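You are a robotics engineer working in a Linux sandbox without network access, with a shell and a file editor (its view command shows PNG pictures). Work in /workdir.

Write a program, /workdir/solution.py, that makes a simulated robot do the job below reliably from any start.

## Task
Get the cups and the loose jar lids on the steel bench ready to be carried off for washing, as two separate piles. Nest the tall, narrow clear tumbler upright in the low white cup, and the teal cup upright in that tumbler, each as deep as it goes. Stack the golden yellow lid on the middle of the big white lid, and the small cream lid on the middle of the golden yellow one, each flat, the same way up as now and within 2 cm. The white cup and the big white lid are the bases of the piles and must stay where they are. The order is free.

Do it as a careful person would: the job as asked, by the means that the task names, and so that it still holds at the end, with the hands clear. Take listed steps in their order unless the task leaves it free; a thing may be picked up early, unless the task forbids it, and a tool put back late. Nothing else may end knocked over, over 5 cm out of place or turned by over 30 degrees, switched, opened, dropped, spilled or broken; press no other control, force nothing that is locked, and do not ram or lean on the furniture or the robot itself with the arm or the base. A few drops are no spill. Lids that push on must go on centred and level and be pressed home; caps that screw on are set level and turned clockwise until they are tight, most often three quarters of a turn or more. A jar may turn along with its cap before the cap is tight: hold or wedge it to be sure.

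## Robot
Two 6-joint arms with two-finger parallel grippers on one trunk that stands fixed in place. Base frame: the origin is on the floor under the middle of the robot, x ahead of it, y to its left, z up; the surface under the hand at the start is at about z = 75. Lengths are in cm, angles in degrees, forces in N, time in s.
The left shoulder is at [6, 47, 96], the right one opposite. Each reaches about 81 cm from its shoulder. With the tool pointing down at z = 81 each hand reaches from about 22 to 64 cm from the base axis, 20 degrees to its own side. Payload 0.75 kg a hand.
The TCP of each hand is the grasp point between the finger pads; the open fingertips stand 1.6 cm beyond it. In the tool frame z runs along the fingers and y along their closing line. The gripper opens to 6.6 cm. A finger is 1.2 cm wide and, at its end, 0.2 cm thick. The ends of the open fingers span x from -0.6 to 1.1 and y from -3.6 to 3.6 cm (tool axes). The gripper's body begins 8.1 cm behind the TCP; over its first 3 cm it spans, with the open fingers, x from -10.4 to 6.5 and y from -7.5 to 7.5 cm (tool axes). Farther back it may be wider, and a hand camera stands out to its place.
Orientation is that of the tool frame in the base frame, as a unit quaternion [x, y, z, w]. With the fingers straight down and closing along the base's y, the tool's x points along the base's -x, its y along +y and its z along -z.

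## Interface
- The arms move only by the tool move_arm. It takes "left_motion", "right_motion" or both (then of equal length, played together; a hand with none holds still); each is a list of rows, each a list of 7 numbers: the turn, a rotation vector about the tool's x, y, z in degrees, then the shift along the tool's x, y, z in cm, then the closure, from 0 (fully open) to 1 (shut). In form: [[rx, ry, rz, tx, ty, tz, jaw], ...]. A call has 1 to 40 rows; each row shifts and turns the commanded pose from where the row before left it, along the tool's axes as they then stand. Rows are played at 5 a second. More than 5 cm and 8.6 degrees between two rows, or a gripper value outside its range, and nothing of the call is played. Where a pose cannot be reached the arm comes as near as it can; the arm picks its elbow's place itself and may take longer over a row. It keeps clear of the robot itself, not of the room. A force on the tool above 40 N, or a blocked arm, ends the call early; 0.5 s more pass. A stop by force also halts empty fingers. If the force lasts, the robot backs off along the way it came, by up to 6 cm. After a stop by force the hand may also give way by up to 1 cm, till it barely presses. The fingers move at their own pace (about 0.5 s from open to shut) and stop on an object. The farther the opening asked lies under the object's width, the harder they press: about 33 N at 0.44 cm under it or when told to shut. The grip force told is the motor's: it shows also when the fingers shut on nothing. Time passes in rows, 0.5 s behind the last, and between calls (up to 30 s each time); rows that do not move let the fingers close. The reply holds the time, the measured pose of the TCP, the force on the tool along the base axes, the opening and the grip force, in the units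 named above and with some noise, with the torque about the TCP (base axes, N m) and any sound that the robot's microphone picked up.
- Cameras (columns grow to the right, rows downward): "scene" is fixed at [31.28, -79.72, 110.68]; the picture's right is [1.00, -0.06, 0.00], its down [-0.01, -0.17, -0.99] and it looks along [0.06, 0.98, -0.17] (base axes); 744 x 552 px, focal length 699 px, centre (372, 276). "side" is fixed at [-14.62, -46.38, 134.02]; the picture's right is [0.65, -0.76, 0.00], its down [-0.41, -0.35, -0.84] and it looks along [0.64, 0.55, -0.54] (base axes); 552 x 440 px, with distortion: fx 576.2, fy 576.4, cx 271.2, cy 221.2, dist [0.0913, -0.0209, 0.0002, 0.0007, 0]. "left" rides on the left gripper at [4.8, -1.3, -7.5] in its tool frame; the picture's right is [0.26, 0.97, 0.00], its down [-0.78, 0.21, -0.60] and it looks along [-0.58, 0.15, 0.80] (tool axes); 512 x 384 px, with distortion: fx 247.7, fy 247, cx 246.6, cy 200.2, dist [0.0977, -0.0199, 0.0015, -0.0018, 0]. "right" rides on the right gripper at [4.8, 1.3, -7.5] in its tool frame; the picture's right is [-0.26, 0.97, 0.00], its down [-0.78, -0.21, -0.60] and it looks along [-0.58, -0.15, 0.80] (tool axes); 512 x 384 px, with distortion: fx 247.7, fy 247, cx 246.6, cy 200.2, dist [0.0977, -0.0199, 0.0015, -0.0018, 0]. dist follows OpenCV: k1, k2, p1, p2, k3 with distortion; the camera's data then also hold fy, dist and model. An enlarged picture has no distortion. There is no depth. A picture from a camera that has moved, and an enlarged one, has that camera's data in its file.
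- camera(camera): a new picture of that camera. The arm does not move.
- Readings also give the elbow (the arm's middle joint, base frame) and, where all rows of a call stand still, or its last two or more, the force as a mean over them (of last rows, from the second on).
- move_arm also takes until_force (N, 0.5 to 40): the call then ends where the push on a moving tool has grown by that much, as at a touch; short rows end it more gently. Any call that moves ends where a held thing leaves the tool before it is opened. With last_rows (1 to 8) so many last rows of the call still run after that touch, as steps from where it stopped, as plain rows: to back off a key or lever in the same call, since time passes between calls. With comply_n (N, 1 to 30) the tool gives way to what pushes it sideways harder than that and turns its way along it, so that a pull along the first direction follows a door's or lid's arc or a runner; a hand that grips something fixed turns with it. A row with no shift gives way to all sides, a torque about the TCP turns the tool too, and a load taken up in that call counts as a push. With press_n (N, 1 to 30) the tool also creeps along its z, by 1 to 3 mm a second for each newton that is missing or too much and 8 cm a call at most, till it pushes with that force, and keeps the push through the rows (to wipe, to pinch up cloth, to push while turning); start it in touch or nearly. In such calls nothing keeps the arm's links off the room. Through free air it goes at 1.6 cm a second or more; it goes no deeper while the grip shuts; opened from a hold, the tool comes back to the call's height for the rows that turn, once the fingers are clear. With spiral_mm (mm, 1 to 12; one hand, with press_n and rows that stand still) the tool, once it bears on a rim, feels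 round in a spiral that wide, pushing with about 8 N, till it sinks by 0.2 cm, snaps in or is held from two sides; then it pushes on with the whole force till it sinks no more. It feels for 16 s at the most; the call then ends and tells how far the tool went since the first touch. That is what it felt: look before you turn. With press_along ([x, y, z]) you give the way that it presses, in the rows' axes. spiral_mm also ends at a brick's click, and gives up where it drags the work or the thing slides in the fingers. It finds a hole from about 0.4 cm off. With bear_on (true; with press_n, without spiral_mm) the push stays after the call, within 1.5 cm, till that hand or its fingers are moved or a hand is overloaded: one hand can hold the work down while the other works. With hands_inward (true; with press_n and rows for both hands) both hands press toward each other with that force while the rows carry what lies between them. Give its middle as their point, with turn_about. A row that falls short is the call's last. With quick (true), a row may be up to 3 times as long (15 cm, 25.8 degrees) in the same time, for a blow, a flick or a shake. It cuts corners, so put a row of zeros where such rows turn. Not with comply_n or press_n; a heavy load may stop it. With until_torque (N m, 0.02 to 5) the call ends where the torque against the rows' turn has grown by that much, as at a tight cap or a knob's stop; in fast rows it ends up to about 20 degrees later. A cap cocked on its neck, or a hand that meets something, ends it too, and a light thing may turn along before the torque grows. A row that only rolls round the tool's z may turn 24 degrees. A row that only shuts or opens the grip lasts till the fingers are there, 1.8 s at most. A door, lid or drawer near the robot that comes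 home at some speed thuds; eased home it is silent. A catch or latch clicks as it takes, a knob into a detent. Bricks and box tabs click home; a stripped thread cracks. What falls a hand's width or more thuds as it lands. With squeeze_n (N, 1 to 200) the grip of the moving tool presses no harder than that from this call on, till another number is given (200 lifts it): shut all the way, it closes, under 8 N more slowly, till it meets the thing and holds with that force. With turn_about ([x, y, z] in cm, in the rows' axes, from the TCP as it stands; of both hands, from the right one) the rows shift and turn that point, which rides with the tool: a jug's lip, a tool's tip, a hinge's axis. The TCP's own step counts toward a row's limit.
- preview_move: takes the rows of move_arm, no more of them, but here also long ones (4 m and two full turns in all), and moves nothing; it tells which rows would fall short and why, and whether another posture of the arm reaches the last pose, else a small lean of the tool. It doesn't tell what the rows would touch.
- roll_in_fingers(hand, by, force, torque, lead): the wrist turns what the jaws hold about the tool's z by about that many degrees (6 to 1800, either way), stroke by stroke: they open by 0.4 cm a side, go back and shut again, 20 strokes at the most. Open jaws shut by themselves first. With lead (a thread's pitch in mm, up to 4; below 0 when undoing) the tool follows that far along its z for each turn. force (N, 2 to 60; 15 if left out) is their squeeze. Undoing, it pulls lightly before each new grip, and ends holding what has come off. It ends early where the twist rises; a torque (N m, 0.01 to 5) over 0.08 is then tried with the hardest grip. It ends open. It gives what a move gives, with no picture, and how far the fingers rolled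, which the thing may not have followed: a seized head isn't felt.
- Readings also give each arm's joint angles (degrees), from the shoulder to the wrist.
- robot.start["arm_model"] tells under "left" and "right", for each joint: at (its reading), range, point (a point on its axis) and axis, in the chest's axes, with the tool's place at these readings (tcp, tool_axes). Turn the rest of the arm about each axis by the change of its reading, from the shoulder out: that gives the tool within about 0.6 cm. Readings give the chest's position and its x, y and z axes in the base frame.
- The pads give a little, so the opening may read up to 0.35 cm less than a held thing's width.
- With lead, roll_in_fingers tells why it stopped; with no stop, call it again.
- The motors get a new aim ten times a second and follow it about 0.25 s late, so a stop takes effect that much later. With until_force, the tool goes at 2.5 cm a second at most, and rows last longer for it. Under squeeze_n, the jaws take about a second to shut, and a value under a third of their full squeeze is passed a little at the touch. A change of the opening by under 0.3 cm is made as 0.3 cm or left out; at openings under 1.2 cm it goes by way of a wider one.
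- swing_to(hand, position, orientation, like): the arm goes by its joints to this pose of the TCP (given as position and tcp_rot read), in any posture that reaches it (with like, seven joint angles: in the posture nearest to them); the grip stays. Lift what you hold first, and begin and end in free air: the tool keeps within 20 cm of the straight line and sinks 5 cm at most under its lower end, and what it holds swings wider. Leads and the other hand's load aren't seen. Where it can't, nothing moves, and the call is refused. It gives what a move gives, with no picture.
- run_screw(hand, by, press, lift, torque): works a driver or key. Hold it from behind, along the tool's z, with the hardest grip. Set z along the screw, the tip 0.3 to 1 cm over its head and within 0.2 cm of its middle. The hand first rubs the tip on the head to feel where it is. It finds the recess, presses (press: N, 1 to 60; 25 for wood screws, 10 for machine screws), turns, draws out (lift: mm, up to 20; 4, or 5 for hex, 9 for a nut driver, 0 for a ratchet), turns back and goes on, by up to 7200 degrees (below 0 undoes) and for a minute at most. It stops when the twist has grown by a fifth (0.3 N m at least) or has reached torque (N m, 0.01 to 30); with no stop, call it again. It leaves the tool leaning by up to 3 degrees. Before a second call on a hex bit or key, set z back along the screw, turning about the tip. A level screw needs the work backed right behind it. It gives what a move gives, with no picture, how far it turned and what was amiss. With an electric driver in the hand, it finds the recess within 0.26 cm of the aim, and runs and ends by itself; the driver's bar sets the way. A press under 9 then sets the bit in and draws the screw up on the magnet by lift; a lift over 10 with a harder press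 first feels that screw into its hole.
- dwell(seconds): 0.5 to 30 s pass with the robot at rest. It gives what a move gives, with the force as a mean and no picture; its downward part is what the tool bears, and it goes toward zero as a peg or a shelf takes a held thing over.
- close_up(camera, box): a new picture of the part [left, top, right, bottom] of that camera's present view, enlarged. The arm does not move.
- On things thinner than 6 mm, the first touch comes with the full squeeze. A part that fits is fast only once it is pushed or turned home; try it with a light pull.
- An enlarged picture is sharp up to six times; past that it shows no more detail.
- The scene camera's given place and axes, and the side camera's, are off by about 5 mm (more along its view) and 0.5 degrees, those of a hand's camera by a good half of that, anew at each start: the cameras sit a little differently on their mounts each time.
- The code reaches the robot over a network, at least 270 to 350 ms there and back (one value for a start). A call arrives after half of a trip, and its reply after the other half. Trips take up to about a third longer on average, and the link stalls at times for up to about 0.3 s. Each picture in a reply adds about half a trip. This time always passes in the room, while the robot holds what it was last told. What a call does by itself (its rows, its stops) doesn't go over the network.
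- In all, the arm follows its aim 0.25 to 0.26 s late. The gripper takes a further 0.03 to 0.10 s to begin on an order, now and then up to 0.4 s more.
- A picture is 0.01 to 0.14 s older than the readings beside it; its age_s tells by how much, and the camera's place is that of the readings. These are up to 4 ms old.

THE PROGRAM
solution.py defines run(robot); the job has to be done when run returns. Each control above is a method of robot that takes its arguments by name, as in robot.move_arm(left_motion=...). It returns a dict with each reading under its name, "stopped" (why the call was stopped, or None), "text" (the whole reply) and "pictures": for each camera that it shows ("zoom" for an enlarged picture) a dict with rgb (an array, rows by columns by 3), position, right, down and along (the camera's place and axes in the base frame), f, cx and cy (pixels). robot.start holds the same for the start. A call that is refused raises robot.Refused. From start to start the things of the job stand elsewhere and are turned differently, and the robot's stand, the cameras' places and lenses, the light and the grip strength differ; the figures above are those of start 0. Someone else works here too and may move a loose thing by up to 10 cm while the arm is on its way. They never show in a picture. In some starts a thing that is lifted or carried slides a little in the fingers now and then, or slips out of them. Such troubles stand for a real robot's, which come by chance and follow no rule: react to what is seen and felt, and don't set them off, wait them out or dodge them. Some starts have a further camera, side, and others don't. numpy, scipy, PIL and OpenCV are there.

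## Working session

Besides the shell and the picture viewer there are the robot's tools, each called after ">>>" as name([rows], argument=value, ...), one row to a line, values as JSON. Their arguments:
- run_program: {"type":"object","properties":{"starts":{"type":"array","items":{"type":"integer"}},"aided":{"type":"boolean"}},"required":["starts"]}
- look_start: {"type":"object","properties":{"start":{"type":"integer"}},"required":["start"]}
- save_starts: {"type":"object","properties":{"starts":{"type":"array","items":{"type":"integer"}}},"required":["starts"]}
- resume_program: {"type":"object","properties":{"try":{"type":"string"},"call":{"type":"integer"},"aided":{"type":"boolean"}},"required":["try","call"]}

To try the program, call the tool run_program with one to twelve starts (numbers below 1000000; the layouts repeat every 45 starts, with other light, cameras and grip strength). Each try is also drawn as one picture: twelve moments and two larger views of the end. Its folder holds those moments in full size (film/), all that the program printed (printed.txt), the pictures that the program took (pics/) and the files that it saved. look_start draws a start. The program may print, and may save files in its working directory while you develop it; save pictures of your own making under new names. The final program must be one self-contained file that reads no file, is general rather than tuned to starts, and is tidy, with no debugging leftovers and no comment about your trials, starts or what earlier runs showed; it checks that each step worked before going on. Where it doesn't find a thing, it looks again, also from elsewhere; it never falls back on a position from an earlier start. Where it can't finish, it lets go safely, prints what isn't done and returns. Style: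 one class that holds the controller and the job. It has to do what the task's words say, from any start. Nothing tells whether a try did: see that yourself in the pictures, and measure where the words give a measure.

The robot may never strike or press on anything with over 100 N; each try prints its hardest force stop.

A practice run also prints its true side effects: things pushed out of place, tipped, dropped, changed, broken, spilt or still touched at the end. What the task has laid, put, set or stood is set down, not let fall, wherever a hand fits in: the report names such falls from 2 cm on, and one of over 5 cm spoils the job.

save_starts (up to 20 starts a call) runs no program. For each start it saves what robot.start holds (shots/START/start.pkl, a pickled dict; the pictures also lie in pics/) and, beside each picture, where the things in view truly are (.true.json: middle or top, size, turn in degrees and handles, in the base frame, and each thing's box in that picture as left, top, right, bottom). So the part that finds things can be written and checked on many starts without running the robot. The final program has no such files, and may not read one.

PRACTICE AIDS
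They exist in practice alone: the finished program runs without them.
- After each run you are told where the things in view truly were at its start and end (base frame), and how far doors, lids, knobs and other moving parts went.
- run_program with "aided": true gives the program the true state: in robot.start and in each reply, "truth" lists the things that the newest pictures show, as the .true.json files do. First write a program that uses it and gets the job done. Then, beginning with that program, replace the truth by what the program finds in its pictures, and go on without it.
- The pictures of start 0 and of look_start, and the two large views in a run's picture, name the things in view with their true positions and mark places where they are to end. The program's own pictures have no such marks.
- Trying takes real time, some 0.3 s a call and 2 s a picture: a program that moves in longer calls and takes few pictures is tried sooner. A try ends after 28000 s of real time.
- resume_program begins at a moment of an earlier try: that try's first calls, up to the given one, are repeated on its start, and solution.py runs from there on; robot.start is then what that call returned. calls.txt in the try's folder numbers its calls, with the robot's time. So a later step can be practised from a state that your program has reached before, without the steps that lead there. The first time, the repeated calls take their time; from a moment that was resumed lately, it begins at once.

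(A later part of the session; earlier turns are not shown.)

```bash
cd /workdir && ls && wc -l src/*.py && cat build.py dev.py solution.py ed.py ev.sh
```

```text
__pycache__
build.py
col.pkl
dev.py
devlib.py
ed.py
ev.sh
geo.py
grid.py
m1.py
m2.py
main.py
mont.py
old
pics
runs
shots
solution.py
src
src_v1
src_v2
start0
t_block.py
t_block2.py
t_col.py
t_col2.py
t_drive.py
t_drive2.py
t_fixed.py
t_fric.py
t_fric2.py
t_grip.py
t_kin.py
t_kin2.py
t_obs.py
t_plan.py
t_stats.py
tools_common.py
view
viz.py
   87 src/p0_head.py
  298 src/p1_vision.py
  110 src/p2_arm.py
   49 src/p2b_adjust.py
  181 src/p3_plan.py
  603 src/p4_job.py
 1328 total
import glob
open('main.py','w').write(''.join(open(f).read() for f in sorted(glob.glob('src/p*.py'))))
"""Development wrapper: logs against the truth, saves overlays."""
import sys, time, pickle, traceback, os
sys.path.insert(0,'/workdir')
import main as M, viz
from main import *
cv2.setNumThreads(1)
np.set_printoptions(precision=2,suppress=True,linewidth=200)
SH={v:k for k,v in viz.NAME.items()}
class Spy:
    def __init__(s,robot): s._r=robot; s.start=robot.start; s.Refused=robot.Refused; s.truth={t['name']:t for t in robot.start.get('truth') or []}; s.n=0; s.t=0; s.tape=[]
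    def __getattr__(s,k):
        f=getattr(s._r,k)
        def g(**kw):
            r=f(**kw); s.n+=1; s.t=r.get('t',s.t)
            for t in r.get('truth') or []: s.truth[t['name']]=t
            odd=[l for l in r.get('text','').split('\n') if any(w in l for w in ('sound','short','heard','thud'))]
            if odd: s.job.say('TEXT',odd)
            return r
        return g
class Dev(Job):
    def __init__(s,robot):
        s.log=open('log.txt','w'); s.spy=Spy(robot); s.spy.job=s; s.k=0; s.t0=time.process_time(); super().__init__(s.spy)
    def say(s,*w):
        print(f'{s.spy.n:3d} {s.spy.t:5.0f}',*[f'{x:.2f}' if isinstance(x,float) else x for x in w],file=s.log,flush=True)
    def report(s,tag,shapes=None):
        o=[]
        for sh in shapes or s.marks:
            t=s.spy.truth.get(SH[sh]); f,a=s.where(sh); c=f+sh.height/2*a
            if t: o.append(f"{sh.name[:7]} err{c-t['centre']} tilt {angle_between(a,UP):.1f}/{t['tilt']} z{t['foot_top_z'][0]} yaw {t['yaw']}"+(f" rel36 {(t['yaw']-bearing(-s.pose(s.marks[sh].arm)[1][:,0])+18)%36-18:.0f} w{s.marks[sh].arm.width} grip{s.marks[sh].value[:3]}" if s.marks[sh].arm else ''))
            else: o.append(f"{sh.name[:7]} {f} tilt {angle_between(a,UP):.1f}")
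        s.say(' ==',tag,' | '.join(o))
        ims=[]
        for v in s.views:
            s.aim(v); im=viz.bgr(v)
            for sh in s.marks: viz.draw(im,v,sh,*s.where(sh),(0,0,255) if any(f.shot is v.shot for f in s.marks[sh].fits) else (255,0,0))
            ims.append((im,f'{s.spy.n} {tag} {v.shot.camera}'))
        viz.grid(ims,4,480,f'look{s.k:02d}.jpg'); s.k+=1
    def survey(s):
        super().survey(); s.report('survey')
        pickle.dump(dict(views=[dict(vars(v),image=v.image.astype(np.uint8)) for v in s.views],truth=s.spy.truth,feet={k.name:s.where(k)[0] for k in s.marks}),open('survey.pkl','wb'))
        s.say('fixtures',s.fixtures[0].middle,s.fixtures[5].middle,[s.spy.truth.get(k,{}).get('centre') for k in ('shoe polisher','shoe dryer')],'cpu',time.process_time()-s.t0)
        for n,c in s.cameras.items(): s.say(n,np.degrees(c.value[:6]),c.value[6:9],np.degrees(c.value[9:]))
    def look(s,*focus,**kw):
        r=super().look(*focus,**kw); s.report('look',focus); s.say('  there',{k.name:v for k,v in r.items() if not v}); return r
    def find(s,shape,near):
        super().find(shape,near); s.say('FIND',shape.name,s.foot(shape) if shape in s.marks else None,s.spy.truth.get(SH[shape]))
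def run(robot):
    j=Dev(robot)
    try: j.run()
    except Exception: j.say(traceback.format_exc()); print(traceback.format_exc()[-600:])
    pickle.dump(j.stats,open('stats.pkl','wb'))
    j.say('cpu',time.process_time()-j.t0)
    for n,c in j.cameras.items(): j.say(n,np.degrees(c.value[:6]),c.value[6:9],np.degrees(c.value[9:]))
import os
os.environ['OMP_NUM_THREADS']=os.environ['OPENBLAS_NUM_THREADS']='1'
import sys; sys.path.insert(0,'/workdir')
from dev import run
def sub(f,a,b):
    f={'0':'src/p0_head.py','1':'src/p1_vision.py','2':'src/p2_arm.py','2b':'src/p2b_adjust.py','3':'src/p3_plan.py','4':'src/p4_job.py'}.get(f,f)
    s=open('/workdir/'+f).read(); assert s.count(a)==1,(f,a,s.count(a)); open('/workdir/'+f,'w').write(s.replace(a,b))
#!/bin/bash
# events of runs
for d in "$@"; do echo "## $d"; grep -E "SETBACK|STOPPED|TEXT|FIND|NOT FOUND|ASIDE|shifted| seat|Traceback|Error" $d/log.txt | cut -c1-${W:-230}; done
```

```bash
cd /workdir && cat src/p0_head.py src/p1_vision.py
```

```text
"""Nest three cups and stack three jar lids on a bench.

Things are found by fitting their outlines to the pictures. A hand closes in on
a thing by its own camera, and a held cup is lined up with its target as the
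other hand and the fixed cameras see the two together.
"""
from collections import namedtuple
from itertools import product
from types import SimpleNamespace

import cv2
import numpy as np
from scipy.spatial.transform import Rotation

BENCH = 75.0
UP = np.array([0.0, 0.0, 1.0])

# Sizes in cm. The colour is given as ranges of lightness, yellowness and greenness against the bench.
Shape = namedtuple("Shape", "name height r_top r_foot wall colour")
WHITE_CUP = Shape("white cup", 6.0, 4.47, 3.68, 0.3, ((-0.3, 2), (-0.4, 0.25), (-0.2, 0.2)))
TUMBLER = Shape("clear tumbler", 10.5, 3.57, 2.94, 0.3, ((-0.4, 2), (-0.4, 0.3), (-0.3, 0.25)))
TEAL_CUP = Shape("teal cup", 8.5, 3.28, 2.69, 0.3, ((-3, 0.5), (-2, 0.3), (0.2, 3)))
WHITE_LID = Shape("white lid", 1.25, 4.07, 4.08, 0.0, ((-0.05, 2), (-0.4, 0.2), (-0.2, 0.2)))
GOLD_LID = Shape("golden lid", 1.25, 2.77, 2.78, 0.0, ((-1.2, 1), (0.33, 3), (-0.6, 0.15)))
CREAM_LID = Shape("cream lid", 1.25, 2.67, 2.68, 0.0, ((-0.15, 2), (-0.35, 0.33), (-0.2, 0.2)))
THINGS = (TEAL_CUP, GOLD_LID, WHITE_CUP, WHITE_LID, CREAM_LID, TUMBLER)
BASE_OF = {GOLD_LID: WHITE_LID, CREAM_LID: GOLD_LID, TUMBLER: WHITE_CUP, TEAL_CUP: TUMBLER}
SEAT = {GOLD_LID: 1.27, CREAM_LID: 1.27, TUMBLER: 0.4, TEAL_CUP: 3.32}   # height of its foot over its base's foot

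# How far over its seat a thing is let go. The teal cup would wedge in the tumbler if it were pressed in.
LET_GO = {GOLD_LID: 0.1, CREAM_LID: 0.1, TUMBLER: 0.15, TEAL_CUP: 1.4}


# ---------------------------------------------------------------- geometry

def norm(v):
    return np.linalg.norm(v, axis=-1)


def unit(v):
    return v / (norm(v)[..., None] + 1e-9)


def turn(rotvec):
    return Rotation.from_rotvec(rotvec).as_matrix()


def about(axis, angle):
    """Rotations about a coordinate axis."""
    i, j = (axis + 1) % 3, (axis + 2) % 3
    matrix = np.zeros(np.shape(angle) + (3, 3))
    matrix[..., axis, axis] = 1
    matrix[..., i, i] = matrix[..., j, j] = np.cos(angle)
    matrix[..., j, i] = np.sin(angle)
    matrix[..., i, j] = -matrix[..., j, i]
    return matrix


def apply(matrix, vector):
    return (matrix @ vector[..., None])[..., 0]


def transposed(matrix):
    return np.swapaxes(matrix, -1, -2)


def turn_between(a, b):
    """The shortest rotation that takes direction a to direction b."""
    axis = np.cross(a, b)
    return turn(unit(axis) * np.arctan2(norm(axis), a @ b))


def square_to(axis):
    """Two directions square to an axis and to each other; x and y for the vertical."""
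    return turn_between(UP, axis).T[:2]


def angle_between(a, b):
    return np.degrees(np.arctan2(norm(np.cross(a, b)), a @ b))


def bearing(v):
    return np.degrees(np.arctan2(v[..., 1], v[..., 0]))


def combinations(*choices):
    return [grid.ravel() for grid in np.meshgrid(*choices, indexing="ij")]


# ------------------------------------------------------------------ vision

def make_view(picture):
    """A picture with its camera model; pixel centres lie at whole numbers."""
    return SimpleNamespace(
        image=np.asarray(picture["rgb"], np.float32),
        eye=np.array(picture["position"], float),
        axes=np.array([picture["right"], picture["down"], picture["along"]], float),
        focal=np.array([picture["f"], picture.get("fy", picture["f"])], float),
        centre=np.array([picture["cx"], picture["cy"]], float) - 0.5,
        dist=np.array(picture.get("dist", np.zeros(5)), float))


def shrunk(view, factor):
    if factor >= 0.9:
        return view
    small = SimpleNamespace(**vars(view))
    small.image = cv2.resize(view.image, None, fx=factor, fy=factor, interpolation=cv2.INTER_AREA)
    small.focal = view.focal * factor
    small.centre = (view.centre + 0.5) * factor - 0.5
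    return small


def project(view, points):
    q = (points - view.eye) @ view.axes.T
    depth = np.maximum(q[..., 2], 0.1)
    x, y = np.clip(q[..., 0] / depth, -30, 30), np.clip(q[..., 1] / depth, -30, 30)
    if view.dist.any():
        k1, k2, p1, p2 = view.dist[:4]
        r2 = np.minimum(x * x + y * y, 2.5)
        gain = 1 + k1 * r2 + k2 * r2 * r2
        x, y = (x * gain + 2 * p1 * x * y + p2 * (r2 + 2 * x * x),
                y * gain + 2 * p2 * x * y + p1 * (r2 + 2 * y * y))
    return np.stack([x, y], -1) * view.focal + view.centre


def rays(view, pixels):
    matrix = np.array([[view.focal[0], 0, view.centre[0]], [0, view.focal[1], view.centre[1]], [0, 0, 1]])
    flat = cv2.undistortPoints(np.asarray(pixels, float).reshape(-1, 1, 2), matrix, view.dist)[:, 0]
    return unit(np.c_[flat, np.ones(len(flat))] @ view.axes)


def in_picture(view, pixels, margin=2):
    rows, columns = view.image.shape[:2]
    return ((pixels >= margin) & (pixels <= [columns - 1 - margin, rows - 1 - margin])).all(-1)


def sample(image, pixels):
    flat = pixels.reshape(len(pixels), -1, 2).astype(np.float32)
    values = cv2.remap(image, flat, None, cv2.INTER_LINEAR, borderMode=cv2.BORDER_REPLICATE)
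    return values.reshape(pixels.shape[:-1] + image.shape[2:])


def pixels_per_cm(view, point):
    return view.focal[0] / max((point - view.eye) @ view.axes[2], 5.0)


def outline(shape, foot, axis, eye, pieces, inner=True):
    """The edges that a camera at `eye` sees of a thing, cut into short pieces.

    Returns each piece's middle and its vector; `foot` may hold many places.
    """
    foot = foot[..., None, :]
    to_eye = eye - foot
    above = to_eye @ axis
    level = to_eye - above[..., None] * axis
    front = unit(level)
    side = np.cross(axis, front)
    taper = (shape.r_top - shape.r_foot) / shape.height
    half = np.arccos(np.clip((shape.r_foot + taper * above) / (norm(level) + 1e-6), -1, 1))

    def spoke(angle):
        return np.cos(angle)[..., None] * front + np.sin(angle)[..., None] * side

    def arc(radius, height, half_angle, count):
        angle = half_angle * (2 * (np.arange(count) + 0.5) / count - 1)
        length = radius * 2 * half_angle[..., None] / count
        return foot + radius * spoke(angle) + height * axis, length * spoke(angle + np.pi / 2)

    def flank(sign, count):
        bottom = foot + shape.r_foot * spoke(sign * half)
        up = shape.height * (axis + taper * spoke(sign * half))
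        share = ((np.arange(count) + 0.5) / count)[:, None]
        return bottom + share * up, -sign * up / count * (half > 0.05)[..., None] + 0 * share

    mouth = np.pi * (above > shape.height)
    count = max(1, round(pieces * shape.height / (2 * np.pi * shape.r_top)))
    parts = [arc(shape.r_top, shape.height, np.maximum(half, mouth), pieces), flank(1, count), flank(-1, count),
             arc(shape.r_foot, 0.0, np.maximum(half, np.pi * (above < 0)), pieces // 2)]
    if shape.wall and inner:
        parts.append(arc(shape.r_top - shape.wall, shape.height, mouth, pieces))
    return np.concatenate([p[0] for p in parts], -2), np.concatenate([p[1] for p in parts], -2)


def noise_level(image):
    grey = image.mean(2)
    return max(0.7, 1.5 * float(np.median(np.abs(grey - cv2.blur(grey, (3, 3))))))


def edge_maps(view, bins=8):
    """For each direction, how clearly an edge runs across it near each pixel (0 to 1)."""
    smooth = cv2.GaussianBlur(view.image, (0, 0), 0.8)
    gx = cv2.Sobel(smooth, -1, 1, 0, scale=0.125)
    gy = cv2.Sobel(smooth, -1, 0, 1, scale=0.125)
    xx, xy, yy = (gx * gx).mean(2), (gx * gy).mean(2), (gy * gy).mean(2)
    floor = 0.5 + 0.3 * noise_level(view.image)
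    maps = []
    for angle in np.arange(bins) * np.pi / bins:
        c, s = np.cos(angle), np.sin(angle)
        across = np.sqrt(np.maximum(c * c * xx + 2 * c * s * xy + s * s * yy, 0))
        along = np.sqrt(np.maximum(xx + yy - across ** 2, 0))
        clear = np.maximum(across - 1.5 * along, 0) / (across + floor)
        maps.append(cv2.GaussianBlur(clear.astype(np.float32), (0, 0), 0.8))
    return np.array(maps)


def lying_axes(shape):
    """The directions that a cup's axis can have when it lies on its side."""
    heading, taper = np.radians(np.arange(0, 360, 10)), (shape.r_top - shape.r_foot) / shape.height
    return unit(np.c_[np.cos(heading), np.sin(heading), taper + 0 * heading])


def candidates(view, shape, near, radius, axes):
    """The feet and axes, resting level with `near`, at which the outline best meets edges of the picture."""
    view = shrunk(view, (8.0 if len(axes) == 1 else 4.0) / pixels_per_cm(view, near + shape.height * axes[0]))
    maps = edge_maps(view)
    bins, rows, columns = maps.shape
    sight = rays(view, np.mgrid[-9:columns + 9:1.6, -9:rows + 9:1.6].reshape(2, -1).T)
    top = near[2] + shape.r_foot * norm(axes[0][:2]) + shape.height * axes[0][2]
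    reach = (top - view.eye[2]) / np.minimum(sight[:, 2], -1e-3)
    tops = view.eye + reach[:, None] * sight
    tops = tops[(reach > 0) & (np.abs(tops - near)[:, :2] < radius).all(1)]
    feet = tops - shape.height * np.array(axes)[:, None]
    scores = np.zeros(feet.shape[:2])
    for i, first in product(range(len(axes)), range(0, len(tops), 2000)):
        middle, vector = outline(shape, feet[i, first:first + 2000], axes[i], view.eye, 24, inner=False)
        pixel = project(view, middle)
        run = project(view, middle + 0.1 * vector) - pixel
        weight = norm(run)
        direction = np.round(np.arctan2(run[..., 0], -run[..., 1]) * bins / np.pi).astype(int) % bins
        index = np.clip(np.round(pixel).astype(int), 0, [columns - 1, rows - 1])
        value = np.where(in_picture(view, pixel), maps[direction, index[..., 1], index[..., 0]], 0.15)
        scores[i, first:first + 2000] = (value * weight).sum(1) / weight.sum(1)
    found = []
    while len(found) < (5 if len(axes) == 1 else 10) and scores.any():
        i, j = np.unravel_index(scores.argmax(), scores.shape)
        found.append((feet[i, j], axes[i]))
        scores[norm(feet - feet[i, j]) < (1.2 if len(axes) == 1 else 2.5)] = 0
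    return found


def edge_evidence(view, shape, foot, axis, reach, step_cm, hidden):
    """Edge strength across each visible piece of the outline, up to `reach` steps off it."""
    step = max(0.5, step_cm * pixels_per_cm(view, foot + shape.height * axis / 2))
    middle, vector = outline(shape, foot, axis, view.eye, 36)
    pixel = project(view, middle)
    run = project(view, middle + vector / 2) - project(view, middle - vector / 2)
    length = norm(run)
    keep = in_picture(view, pixel, 3) & (length > 0.5) & ~hidden(middle)
    if keep.sum() < 12:
        return None
    seen = length[keep].sum() / length.sum()
    middle, pixel, run, length = middle[keep], pixel[keep], run[keep], length[keep]
    normal = unit(run[:, ::-1] * [1, -1])
    offsets = np.arange(-reach - 1, reach + 2) * step
    along = np.linspace(-0.45, 0.45, 7)
    spots = (pixel[:, None, None] + along[:, None, None] * run[:, None, None]
             + offsets[:, None] * normal[:, None, None])
    profile = sample(cv2.GaussianBlur(view.image, (0, 0), max(0.5, 0.7 * step)), spots).mean(1)
    slope = norm(profile[:, 2:] - profile[:, :-2]) * (0.5 / step if step < 1 else 0.5)
    pull = np.stack([((project(view, middle + 0.01 * e) - pixel) * normal).sum(1) for e in np.eye(3)], 1)
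    pull /= 0.01 * step
    lever = np.cross(middle - foot - shape.height * axis / 2, pull)
    return SimpleNamespace(slope=slope, jacobian=np.c_[pull, lever @ square_to(axis).T], seen=seen,
                           weight=length / length.mean())


def edge_peaks(slope, floor):
    """Per piece, the offsets of its strongest edges and how much each counts (0 to 1)."""
    left, mid, right = slope[:, :-2], slope[:, 1:-1], slope[:, 2:]
    height = np.where((mid > left) & (mid >= right), mid, 0)
    offset = np.arange(mid.shape[1]) - (mid.shape[1] - 1) / 2
    offset = offset + 0.5 * (left - right) / np.minimum(left - 2 * mid + right, -1e-6) * (height > 0)
    ground = floor + np.percentile(slope, 30, axis=1)[:, None]
    worth = height ** 2 / (height ** 2 + (1.5 * ground) ** 2)
    worth *= (height / (height.max(1, keepdims=True) + 1e-6)) ** 0.15
    best = np.argsort(-worth, axis=1)[:, :4]
    return np.take_along_axis(offset, best, 1), np.take_along_axis(worth, best, 1)


def fit_outline(view, shape, foot, axis, spread, hidden):
    """Fit a thing's place and tilt to the picture's edges, starting from a near guess.

    `spread` says how far off the guess may be: sideways (cm), in height (cm), in tilt (degrees).
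    """
    prior = np.diag(1 / np.array([spread[0], spread[0], spread[1], *np.radians([spread[2]] * 2)]) ** 2)
    random = np.random.default_rng(0)
    floor = 0.25 + 0.25 * noise_level(view.image)
    moved = np.zeros(5)
    for reach, step_cm, draws in ((22, 0.07, 500), (16, 0.028, 300), (10, 0.028, 0)):
        edges = edge_evidence(view, shape, foot, axis, reach, step_cm, hidden)
        if edges is None:
            return None
        jac, weight = edges.jacobian, edges.weight
        offset, worth = edge_peaks(edges.slope, floor)

        def match(changes, width):
            miss = (changes @ jac.T)[..., None] - offset
            return worth * np.exp(-0.5 * (miss / width) ** 2)

        def merit(changes, width):
            strain = np.einsum("ki,ij,kj->k", moved + changes, prior, moved + changes)
            return (match(changes, width).max(-1) * weight).mean(-1) - 0.004 * strain

        changes = np.zeros((1, 5))
        if draws:
            chance = (worth ** 2 * weight[:, None]).ravel() + 1e-9
            picks = random.choice(chance.size, (draws, 6), p=chance / chance.sum())
            rows, wanted = jac[picks // offset.shape[1]], offset.ravel()[picks]
            drawn = np.linalg.solve(np.einsum("kni,knj->kij", rows, rows) + prior,
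                                    (np.einsum("kni,kn->ki", rows, wanted) - prior @ moved)[..., None])
            drawn = drawn[..., 0]
            changes = np.r_[changes, drawn[np.argsort(-merit(drawn, 2.0))[:12]]]
        for width in (2.0, 2.0, 1.5, 1.5, 1.2, 1.2):
            fits = match(changes, width)
            wanted = offset[np.arange(len(jac)), fits.argmax(-1)]
            trust = fits.max(-1) * weight / 3
            information = np.einsum("kn,ni,nj->kij", trust, jac, jac) + prior
            changes = np.linalg.solve(information, ((trust * wanted) @ jac - prior @ moved)[..., None])[..., 0]
        merits = merit(changes, 1.2)
        change = changes[merits.argmax()]
        moved += change
        middle = foot + shape.height * axis / 2 + change[:3]
        axis = turn(change[3:] @ square_to(axis)) @ axis
        foot = middle - shape.height * axis / 2

    # What the picture alone says: how far beyond the result it would put the thing, and how surely.
    scatter = np.linalg.inv(information[merits.argmax()] - 0.99 * prior)
    beyond = scatter @ prior @ moved
    sight = middle - view.eye
    scatter[:3, :3] += (0.03 + 0.001 * norm(sight)) ** 2 * np.eye(3) + np.outer(0.01 * sight, 0.01 * sight)
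    scatter[3:, 3:] += np.radians(0.7) ** 2 * np.eye(2)
    return SimpleNamespace(foot=foot, middle=middle, axis=axis, swings=np.cross(square_to(axis), axis), beyond=beyond,
                           shot=view.shot, eye=view.eye, axes=view.axes, support=merits.max(), seen=edges.seen,
                           weights=np.linalg.cholesky(np.linalg.inv(scatter)).T)


def colour_of(view, shape, fit, hidden):
    """A fitted thing's colour against the bench round it: lightness, yellowness, greenness (log ratios)."""
    middle, vector = outline(shape, fit.foot, fit.axis, view.eye, 36, inner=False)
    pixel = project(view, middle[(norm(vector) > 0) & ~hidden(middle)])
    if len(pixel) < 8:
        return np.zeros(3)
    centre = project(view, fit.middle)
    border = pixel[cv2.convexHull(pixel.astype(np.float32), returnPoints=False)[:, 0]] - centre
    inside = centre + border[:, None] * np.array([0.3, 0.45, 0.6, 0.75] if not shape.wall else [0.7, 0.8, 0.9])[:, None]
    outside = centre + border[:, None] * np.array([1.15, 1.25, 1.35])[:, None]
    usable = in_picture(view, outside[:, -1], 0)
    if usable.sum() < 4:
        return np.zeros(3)
    r, g, b = np.log((sample(view.image, inside[usable]).mean(1) + 4) / (sample(view.image, outside[usable]).mean(1) + 4)).T
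    return np.median([(r + g + b) / 3, (r + g) / 2 - b, g - r], axis=1)


def dark_parts(image):
    """Where the picture shows the black of the grippers."""
    smooth = cv2.blur(image, (3, 3))
    dark = (smooth.max(2) < 60) & (smooth[..., 1] < 1.3 * smooth[..., 0] + 4)
    return cv2.dilate(dark.astype(np.uint8), np.ones((5, 5), np.uint8))


def find_block(views, hues, half, height):
    """The middle of a box of known size and height that best covers a strong colour in the views."""
    corners = np.array(combinations(*[(-h, h) for h in half])).T
    views = [shrunk(view, 160 / view.image.shape[1]) for view in views]
    masks = []
    for view in views:
        hue, strength, value = cv2.split(cv2.cvtColor(view.image, cv2.COLOR_RGB2HSV))
        coloured = ((hue - hues[0]) % 360 < hues[1] - hues[0]) & (strength > 0.42) & (value > 35)
        masks.append(np.where(coloured, 1.0, np.where(value > 70, -0.15, 0.0)))

    def cover(middle):
        total = 0.0
        for view, mask in zip(views, masks):
            if ((middle + corners - view.eye) @ view.axes[2]).min() > 0:
                inside = np.zeros(mask.shape, np.uint8)
                hull = cv2.convexHull(np.round(16 * project(view, middle + corners)).astype(np.int32))
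                total += mask[cv2.fillConvexPoly(inside, hull, 1, shift=4) > 0].sum()
        return total

    best = np.array([60.0, 0.0, height])
    for step, across, along in ((3.0, 6, 20), (0.5, 6, 6)):
        middles = best + step * np.array(combinations(range(-across, across + 1), range(-along, along + 1), 0)).T
        scores = [cover(middle) for middle in middles]
        best = middles[np.argmax(scores)]
    return best if max(scores) > 60 else None
```

```bash
cd /workdir && cat src/p2_arm.py src/p2b_adjust.py src/p3_plan.py
```

```text
# -------------------------------------------------------------------- arms

HANDS = ("right", "left")
OPENING = 6.6
TIP = 1.6   # the fingertips beyond the TCP
LINK_TO_TOOL = np.array([[0.0, 0, 1], [0, 1, 0], [-1, 0, 0]])


def tool_axes(heading, tilt):
    """Fingers down, swung forward by `tilt`, facing `heading` (degrees)."""
    return about(2, np.radians(heading)) @ about(1, np.radians(90 - tilt)) @ LINK_TO_TOOL


def forward(arm, q):
    """Tool place and axes, elbow and wrist for joint angles q (radians; may hold many sets)."""
    base = about(2, q[..., 0])
    elbow = arm.shoulder + arm.upper * (base @ about(1, q[..., 1]))[..., 0]
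    link = base @ about(1, q[..., 1] + q[..., 2])
    wrist = elbow + arm.fore * link[..., 0]
    axes = link @ about(0, q[..., 3]) @ about(1, q[..., 4]) @ about(0, q[..., 5]) @ LINK_TO_TOOL
    return wrist + arm.tool * axes[..., 2], axes, elbow, wrist


def inverse(arm, place, axes):
    """Joint angles for a tool pose, elbow up; out of reach, the elbow comes out straight."""
    d = place - arm.tool * axes[..., 2] - arm.shoulder
    bend = np.arccos(np.clip((norm(d) ** 2 - arm.upper ** 2 - arm.fore ** 2) / (2 * arm.upper * arm.fore), -1, 1))
    heading = np.arctan2(d[..., 1], d[..., 0])
    pitch = (-np.arctan2(d[..., 2], norm(d[..., :2]))
             - np.arctan2(arm.fore * np.sin(bend), arm.upper + arm.fore * np.cos(bend)))
    w = transposed(about(2, heading) @ about(1, pitch + bend)) @ axes @ LINK_TO_TOOL.T
    return np.stack([heading, pitch, bend, np.arctan2(w[..., 1, 0], -w[..., 2, 0]),
                     np.arccos(np.clip(w[..., 0, 0], -1, 1)), np.arctan2(w[..., 0, 1], w[..., 0, 2])], -1)


def lag(arm, q, way):
    """How far the soft joints trail their commands at q, by weight and by friction against `way`."""
    _, axes, _, wrist = forward(arm, q)
    reach = norm((wrist + 8 * axes[:, 2] - arm.shoulder)[:2]) / 50
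    weight = np.array([0, 0.43 - 1.84 * reach, -0.33, 0, -0.1, 0])
    friction = np.array([0.14, 0.39 + 0.79 * reach, 0.35, 0.15, 0.21, 0.2])
    return np.radians(weight + way * friction)


def resting_command(arm):
    """The commanded pose that would hold an arm where it is."""
    return forward(arm, arm.read + lag(arm, arm.read, 0))[:2]


def read_pose(reply, hand):
    return np.array(reply[hand + "_position"], float), Rotation.from_quat(reply[hand + "_tcp_rot"]).as_matrix()


def make_arm(start, hand):
    model = start["arm_model"][hand]
    point = np.array(model["point"], float)
    arm = SimpleNamespace(
        hand=hand, side=1 if hand == "left" else -1, shoulder=point[1] + start["chest position"],
        upper=norm(point[3] - point[1]), fore=norm(point[5] - point[3]), tool=norm(model["tcp"] - point[5]),
        trim=np.zeros(3), closure=0.0, width=start[hand + "_width"])
    arm.read = inverse(arm, *read_pose(start, hand))
    arm.command = resting_command(arm)

    # The joints' ranges, less the stretched elbow and the stretched wrist, where control is poor.
    joints = [0, 1, 3, 4, 5, 6]
    zero = (np.radians(model["at"])[joints] - arm.read) * [0, 1, 1, 0, 1, 0]
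    arm.low, arm.high = np.radians(model["range"])[joints].T - zero
    arm.low[[2, 4]] = np.radians([16, 8])
    return arm


def make_camera(start, name, arm):
    """A camera's given place and axes (a hand's: in its tool frame) and the errors to be learned.

    Its value holds the errors: six joint offsets, then the camera's shift and turn on its mount.
    """
    view = make_view(start["pictures"][name])
    place, axes = read_pose(start, name) if arm else (np.zeros(3), np.eye(3))
    doubt = np.repeat([np.radians(3), np.radians(3), 0.3, np.radians(0.35)] if arm else
                      [1e-6, 1e-6, 0.6, np.radians(0.5)], 3)
    view.eye, view.axes = axes.T @ (view.eye - place), view.axes @ axes
    return SimpleNamespace(arm=arm, given=view, value=np.zeros(12), guess=np.zeros(12), doubt=doubt)


def camera_pose(camera, error, reads):
    eye, axes = camera.given.eye + error[..., 6:9], camera.given.axes @ turn(error[..., 9:])
    if not camera.arm:
        return eye, axes
    place, tool = forward(camera.arm, reads[camera.arm.hand] + error[..., :6])[:2]
    return place + apply(tool, eye), axes @ transposed(tool)


def line(start, end, step, degrees):
    """Poses from just after `start` to `end`, evenly along a straight line."""
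    swing = Rotation.from_matrix(end[1] @ start[1].T).as_rotvec()
    count = max(1, int(np.ceil(max(norm(end[0] - start[0]) / step, np.degrees(norm(swing)) / degrees))))
    share = np.arange(1, count + 1)[:, None] / count
    return start[0] + share * (end[0] - start[0]), turn(share * swing) @ start[1]


def rows_between(start, end, closure):
    """The rows of move_arm that lead from one commanded pose to the next."""
    rows, (place, axes) = [], start
    for to_place, to_axes in zip(*line(start, end, 4.9, 8.5)):
        swing = Rotation.from_matrix(axes.T @ to_axes).as_rotvec(degrees=True)
        rows.append([*map(float, swing), *map(float, axes.T @ (to_place - place)), float(closure)])
        place, axes = to_place, to_axes
    return rows


# ------------------------------------------------------------- calibration

STANDING = (20.0, 0.02, 0.1)   # how freely a mark may shift (cm), rise (cm) and tilt (degrees)
LAID = (1.0, 1.0, 4.0)
HELD = (1.0, 1.0, 6.0)
FALLEN = (1.0, 1.0, 10.0)


def make_mark(shape, foot, axis, freedom, arm=None):
    """A thing's foot and axis for as long as it does not move; with an arm, in that tool's frame."""
    doubt = np.array([freedom[0], freedom[0], freedom[1]] + [np.radians(freedom[2])] * 3)
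    return SimpleNamespace(shape=shape, arm=arm, freedom=freedom, value=np.r_[foot, axis], guess=np.r_[foot, axis],
                           doubt=doubt, fits=[])


def misses(cameras, marks, values):
    """By how many standard deviations each sighting is missed, for many sets of values at once."""
    errors = {name: values[:, 12 * i:12 * i + 12] for i, name in enumerate(cameras)}
    poses, found = {}, []
    for mark, value in zip(marks, np.split(values[:, 12 * len(cameras):], len(marks), 1)):
        for fit in mark.fits:
            shot, axis = fit.shot, unit(value[:, 3:])
            middle = value[:, :3] + mark.shape.height / 2 * axis
            if mark.arm:
                place, tool = forward(mark.arm, shot.reads[mark.arm.hand] + errors[mark.arm.hand][:, :6])[:2]
                middle, axis = place + apply(tool, middle), apply(tool, axis)
            if id(shot) not in poses:
                poses[id(shot)] = camera_pose(cameras[shot.camera], errors[shot.camera], shot.reads)
            eye, axes = poses[id(shot)]
            back = fit.axes.T @ axes
            miss = np.c_[fit.eye + apply(back, middle - eye) - fit.middle, apply(back, axis) @ fit.swings.T]
            found.append((miss - fit.beyond) @ fit.weights.T)
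    return np.stack(found, 1)


def adjust(cameras, marks):
    """Solve for the cameras' and joints' errors and the marks together; stray sightings count little."""
    unknowns = [*cameras.values(), *marks]
    value, guess, doubt = (np.concatenate([getattr(u, key) for u in unknowns]) for key in ("value", "guess", "doubt"))
    nudges = 1e-5 * np.eye(len(value) + 1, len(value), -1)
    for tolerance in (40, 15, 6, 3, 3):
        miss = misses(cameras, marks, value + nudges)
        miss = (miss / np.hypot(1, norm(miss[0]) / tolerance)[:, None]).reshape(len(miss), -1)
        slopes = (miss[1:] - miss[0]) / 1e-5 * doubt[:, None]
        value -= doubt * np.linalg.solve(slopes @ slopes.T + np.eye(len(value)), slopes @ miss[0] + (value - guess) / doubt)
    for unknown, part in zip(unknowns, np.split(value, np.cumsum([len(u.value) for u in unknowns]))):
        unknown.value = part


# ---------------------------------------------------------------- planning

Solid = namedtuple("Solid", "middle half axis")   # a box, or with an axis a cylinder along it
ROOM = 3.0            # clearance beyond which a path is no better (cm)
FINGER_BALLS = 20
PINCH = {TUMBLER: 3.0, TEAL_CUP: 2.3}   # how far the fingers reach over the rim
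LID_CLEAR = 0.25      # of the fingertips over a lid's underside
HOVER = 1.5           # of a carried thing over its base


def appliances(polisher, nozzles):
    """The polisher, the dryer, the wall behind them and the clutter beyond them."""
    parts = [(polisher, (-0.2, -0.8, -0.5), (9.8, 10, 10), None), (polisher, (-0.2, -15.5, 1.5), (7.5, 4.8, 7.5), 1),
             (polisher, (30.8, 0, 0), (20, 200, 200), None), (polisher, (-10, 46, -0.5), (30, 30, 9), None),
             (polisher, (13, 53, 0), (20, 30, 31), None), (nozzles, (0, 0, 0.5), (5.5, 8.5, 3.8), None),
             (nozzles, (7.4, 0, -6.5), (3.7, 14, 12.5), None), (nozzles, (-11.1, 0, -19), (15, 14, 1.3), None),
             (nozzles, (0, -50, -19), (35, 30, 15), None)]
    return [Solid(anchor + shift, np.array(half, float), axis) for anchor, shift, half, axis in parts]


def solid_of(shape, foot, axis):
    """An upright cylinder that holds a thing."""
    half, lean = shape.height / 2, norm(axis[:2])
    radius = np.hypot(shape.r_top, half * lean)
    return Solid(foot + half * axis, np.array([radius, radius, half * axis[2] + shape.r_top * lean]), 2)


def distance_to(solids, points):
    nearest = np.full(points.shape[:-1], np.inf)
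    for middle, half, axis in solids:
        out = np.abs(points - middle)
        if axis is None:
            out -= half
        else:
            out = np.stack([norm(np.delete(out, axis, -1)) - half[axis - 1], out[..., axis] - half[axis]], -1)
        nearest = np.minimum(nearest, norm(np.maximum(out, 0)) + np.minimum(out.max(-1), 0))
    return nearest


def arm_balls(arm, q, width):
    """Middles and radii of balls that cover the fingers, the rest of the hand and the forearm."""
    balls = [(x, side * (width / 2 + 0.1 * (TIP - z) + radius), z, radius)
             for z, half, radius in ((1.3, 0.4, 0.3), (0, 0.7, 0.5), (-1.6, 1, 0.85), (-3.2, 1.2, 1.2), (-5, 1.4, 1.5))
             for side in (-1, 1) for x in (-half, half)]
    balls += [(x, y, -8.6, 1.9) for x in (-1.2, 1.2) for y in (-6, -3, 0, 3, 6)]
    balls += [(5, -1.3 * arm.side, -8.2, 1.8), (0, 0, -12, 3.6), (0, 0, -16, 3.6), (-5, 0, -11.5, 2.5),
              (-9.2, -1.6, -10.5, 3), (-9.2, 1.6, -10.5, 3)]
    balls = np.array(balls)
    place, axes, elbow, wrist = forward(arm, q)
    hand = place[..., None, :] + balls[:, :3] @ transposed(axes)
    forearm = wrist[..., None, :] + np.linspace(0, 1, 6)[:, None] * (elbow - wrist)[..., None, :]
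    return np.concatenate([hand, forearm], -2), np.r_[balls[:, 3], np.full(6, 3.8)]


def rim_points(shape, foot, axis):
    """Points round a thing's foot, waist and top."""
    share, angle = (v[:, None] for v in combinations((0, 0.5, 1), np.arange(8) * np.pi / 4))
    spokes = np.c_[np.cos(angle), np.sin(angle)] @ square_to(axis)
    return foot + share * shape.height * axis + (shape.r_foot + share * (shape.r_top - shape.r_foot)) * spokes


def clearance(space, q, width):
    """The room (cm) that the arm has at q; nearness to a joint's limit counts as lack of room."""
    arm = space.arm
    middles, radii = arm_balls(arm, q, width)
    room = (distance_to(space.solids, middles) - radii).min(-1)
    room = np.minimum(room, (middles[..., 2] - radii - BENCH)[..., FINGER_BALLS:].min(-1))
    others, other_radii = space.other_arm
    apart = norm(middles[..., FINGER_BALLS::3, None, :] - others[::3]) - radii[FINGER_BALLS::3, None] - other_radii[::3]
    slack = np.minimum(q - space.offset - arm.low, arm.high - q + space.offset).min(-1)
    return np.minimum(np.minimum(room, apart.min((-1, -2)) - 4), np.degrees(slack) / 3)


def grip_width(shape):
    return shape.wall or 2 * shape.r_top


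def grips(arm, shape):
    """Whether the shut fingers stand as far apart as they do on this thing."""
    return arm.closure == 1 and arm.width > 0.08 and abs(arm.width - grip_width(shape)) < 0.7


def grasp_poses(space, shape, foot, axis, rise):
    """Ways to take a thing, lift it by `rise` and turn it upright; the best come first.

    A cup is pinched by its wall, a lid is gripped across its middle.
    """
    arm, lying = space.arm, axis[2] < 0.7
    swerve, tilt, side = combinations(np.arange(-180, 180, 7.5) if lying else np.arange(-90, 91, 15.0),
                                      np.arange(-60, 61, 5.0) if lying else np.arange(0, 51, 5.0),
                                      (-1, 1) if shape.wall else 0)
    heading, slope = bearing(foot - arm.shoulder) + swerve, np.radians(tilt)[:, None]
    level, righted = tool_axes(heading, 0 * tilt), tool_axes(heading, tilt)
    if shape.wall:
        tip = ((shape.height - PINCH[shape] * np.cos(slope)) * UP + side[:, None] * (shape.r_top - 0.3) * level[..., 1]
               - 0.6 * PINCH[shape] * np.sin(slope) * level[..., 0])
    else:
        tip = (LID_CLEAR + 0.6 * np.sin(slope)) * UP - 0.3 * np.tan(slope) * level[..., 0]
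    own = turn_between(UP, axis)
    place, axes = foot + (tip - TIP * righted[..., 2]) @ own.T, own @ righted
    poses = [(place, axes), (place + 3 * axis, axes), (look_place(place, axes), axes)]
    poses += [(place + rise * UP, turn_between(UP, unit(share * axis + (1 - share) * UP)) @ righted)
              for share in (np.linspace(0, 1, 5) if lying else [0])]
    room = np.min([clearance(space, inverse(arm, *pose), OPENING) for pose in poses], 0)
    room = np.where(np.abs(axes[:, 2, 1]) < 0.2, np.minimum(room, ROOM), -ROOM)   # the fingers close level
    cost = 0.03 * np.abs(tilt) + 0.004 * np.abs(swerve)
    return [SimpleNamespace(place=place[i], axes=axes[i], lifted=(place[i] + rise * UP, righted[i]),
                            room=room[i], cost=cost[i]) for i in np.argsort(cost - room)[:25]]


def look_place(place, axes):
    """Where the hand waits before a grasp, with the thing in its camera's sight."""
    return place + 4 * UP - 5 * axes[..., 2]


def carry_path(space, shape, start, grip, goal, over):
    """The best way to bring a held thing upright to the foot place `goal`.

    `grip` is its foot and axis in the tool frame and `over` the solid it is to hover over.
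    Returns the poses up to the hover, the room and the cost.
    """
    arm, (place, axes) = space.arm, start
    axes = turn_between(axes @ grip[1], UP) @ axes
    foot = place + start[1] @ grip[0]
    hover = np.r_[goal[:2], over.middle[2] + over.half[2] + HOVER]

    def poses(feet, yaw):
        turned = about(2, np.radians(yaw + 0 * feet[..., 0])) @ axes
        return feet - turned @ grip[0], turned

    yaws = np.arange(-120, 121, 15.0)
    ends = np.array([goal, hover, goal + 4 * UP])[:, None] + 0 * yaws[:, None]
    end_room = np.minimum(clearance(space, inverse(arm, *poses(ends, yaws)), OPENING).min(0), ROOM)
    choice, share, aside, extra = combinations(np.argsort(0.004 * np.abs(yaws) - end_room)[:4],
                                               (0, 0.3, 0.6), (0, -7, 7), (0, 3, 7, 12))
    height = np.maximum(hover[2], foot[2]) + extra
    via = foot + share[:, None] * (hover - foot) + aside[:, None] * unit(np.cross(UP, hover - foot))
    via[:, 2] = height
    feet = np.stack([foot + 0 * via, via, hover + (height - hover[2])[:, None] * UP, hover + 0 * via], 1)
    yaw = yaws[choice, None] * np.stack([0 * share, share, 1 + 0 * share, 1 + 0 * share], 1)
    blend = np.array([np.interp(np.r_[0.25:1:4j, 1.15:2:7j], range(4), row) for row in np.eye(4)]).T
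    places, turned = poses(blend @ feet, yaw @ blend.T)
    room = clearance(space, inverse(arm, places, turned), grip_width(shape)).min(1)
    load = (blend @ feet)[..., None, :] + rim_points(shape, np.zeros(3), UP)
    load_room = distance_to(space.solids + [over], load).min((1, 2))
    room = np.minimum(np.minimum(room, end_room[choice]), load_room * ROOM / HOVER)
    cost = 0.004 * np.abs(yaws[choice]) + 0.08 * extra + 0.03 * np.abs(aside) + 0.2 * np.abs(share - 0.3)
    best = np.argmax(room - cost)
    return SimpleNamespace(poses=list(zip(*poses(feet[best, 1:], yaw[best, 1:]))), room=room[best], cost=cost[best])


def lookout(camera, place, target):
    """The pose at a place from which a hand's camera has a target in sight, clear of its fingers."""
    axes = tool_axes(0, 0)
    for _ in range(3):
        sight = target - place - axes @ camera.given.eye
        axes = tool_axes(bearing(sight), max(angle_between(sight, -UP) - 12, 0))
    return place, axes


def free_route(space, start, goal):
    """Joint angles that lead an empty hand from start to goal, over whatever lies between, and the room."""
    arm, best = space.arm, None

    def raised(q, rise):
        place, axes = forward(arm, q)[:2]
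        return inverse(arm, place + rise * (UP + 0.4 * unit((arm.shoulder - place) * [1, 1, 0])), axes)

    for first, last in zip(*combinations((0, 5, 11, 18), (0, 5, 11, 18))):
        stops, path = [start, raised(start, first), raised(goal, last), goal], []
        for a, b in zip(stops, stops[1:]):
            count = int(np.degrees(np.abs(b - a).max()) / 3.5 + 0.99)
            path += list(np.linspace(a, b, count + 1)[1:])
        path = np.array(path or [goal])
        room = np.minimum(clearance(space, path, OPENING), 2 * ROOM)
        worth = room.min() + 0.2 * room.mean() - 0.02 * (first + last)
        if best is None or worth > best[0]:
            best = worth, path, room.min()
    return best[1:]
```

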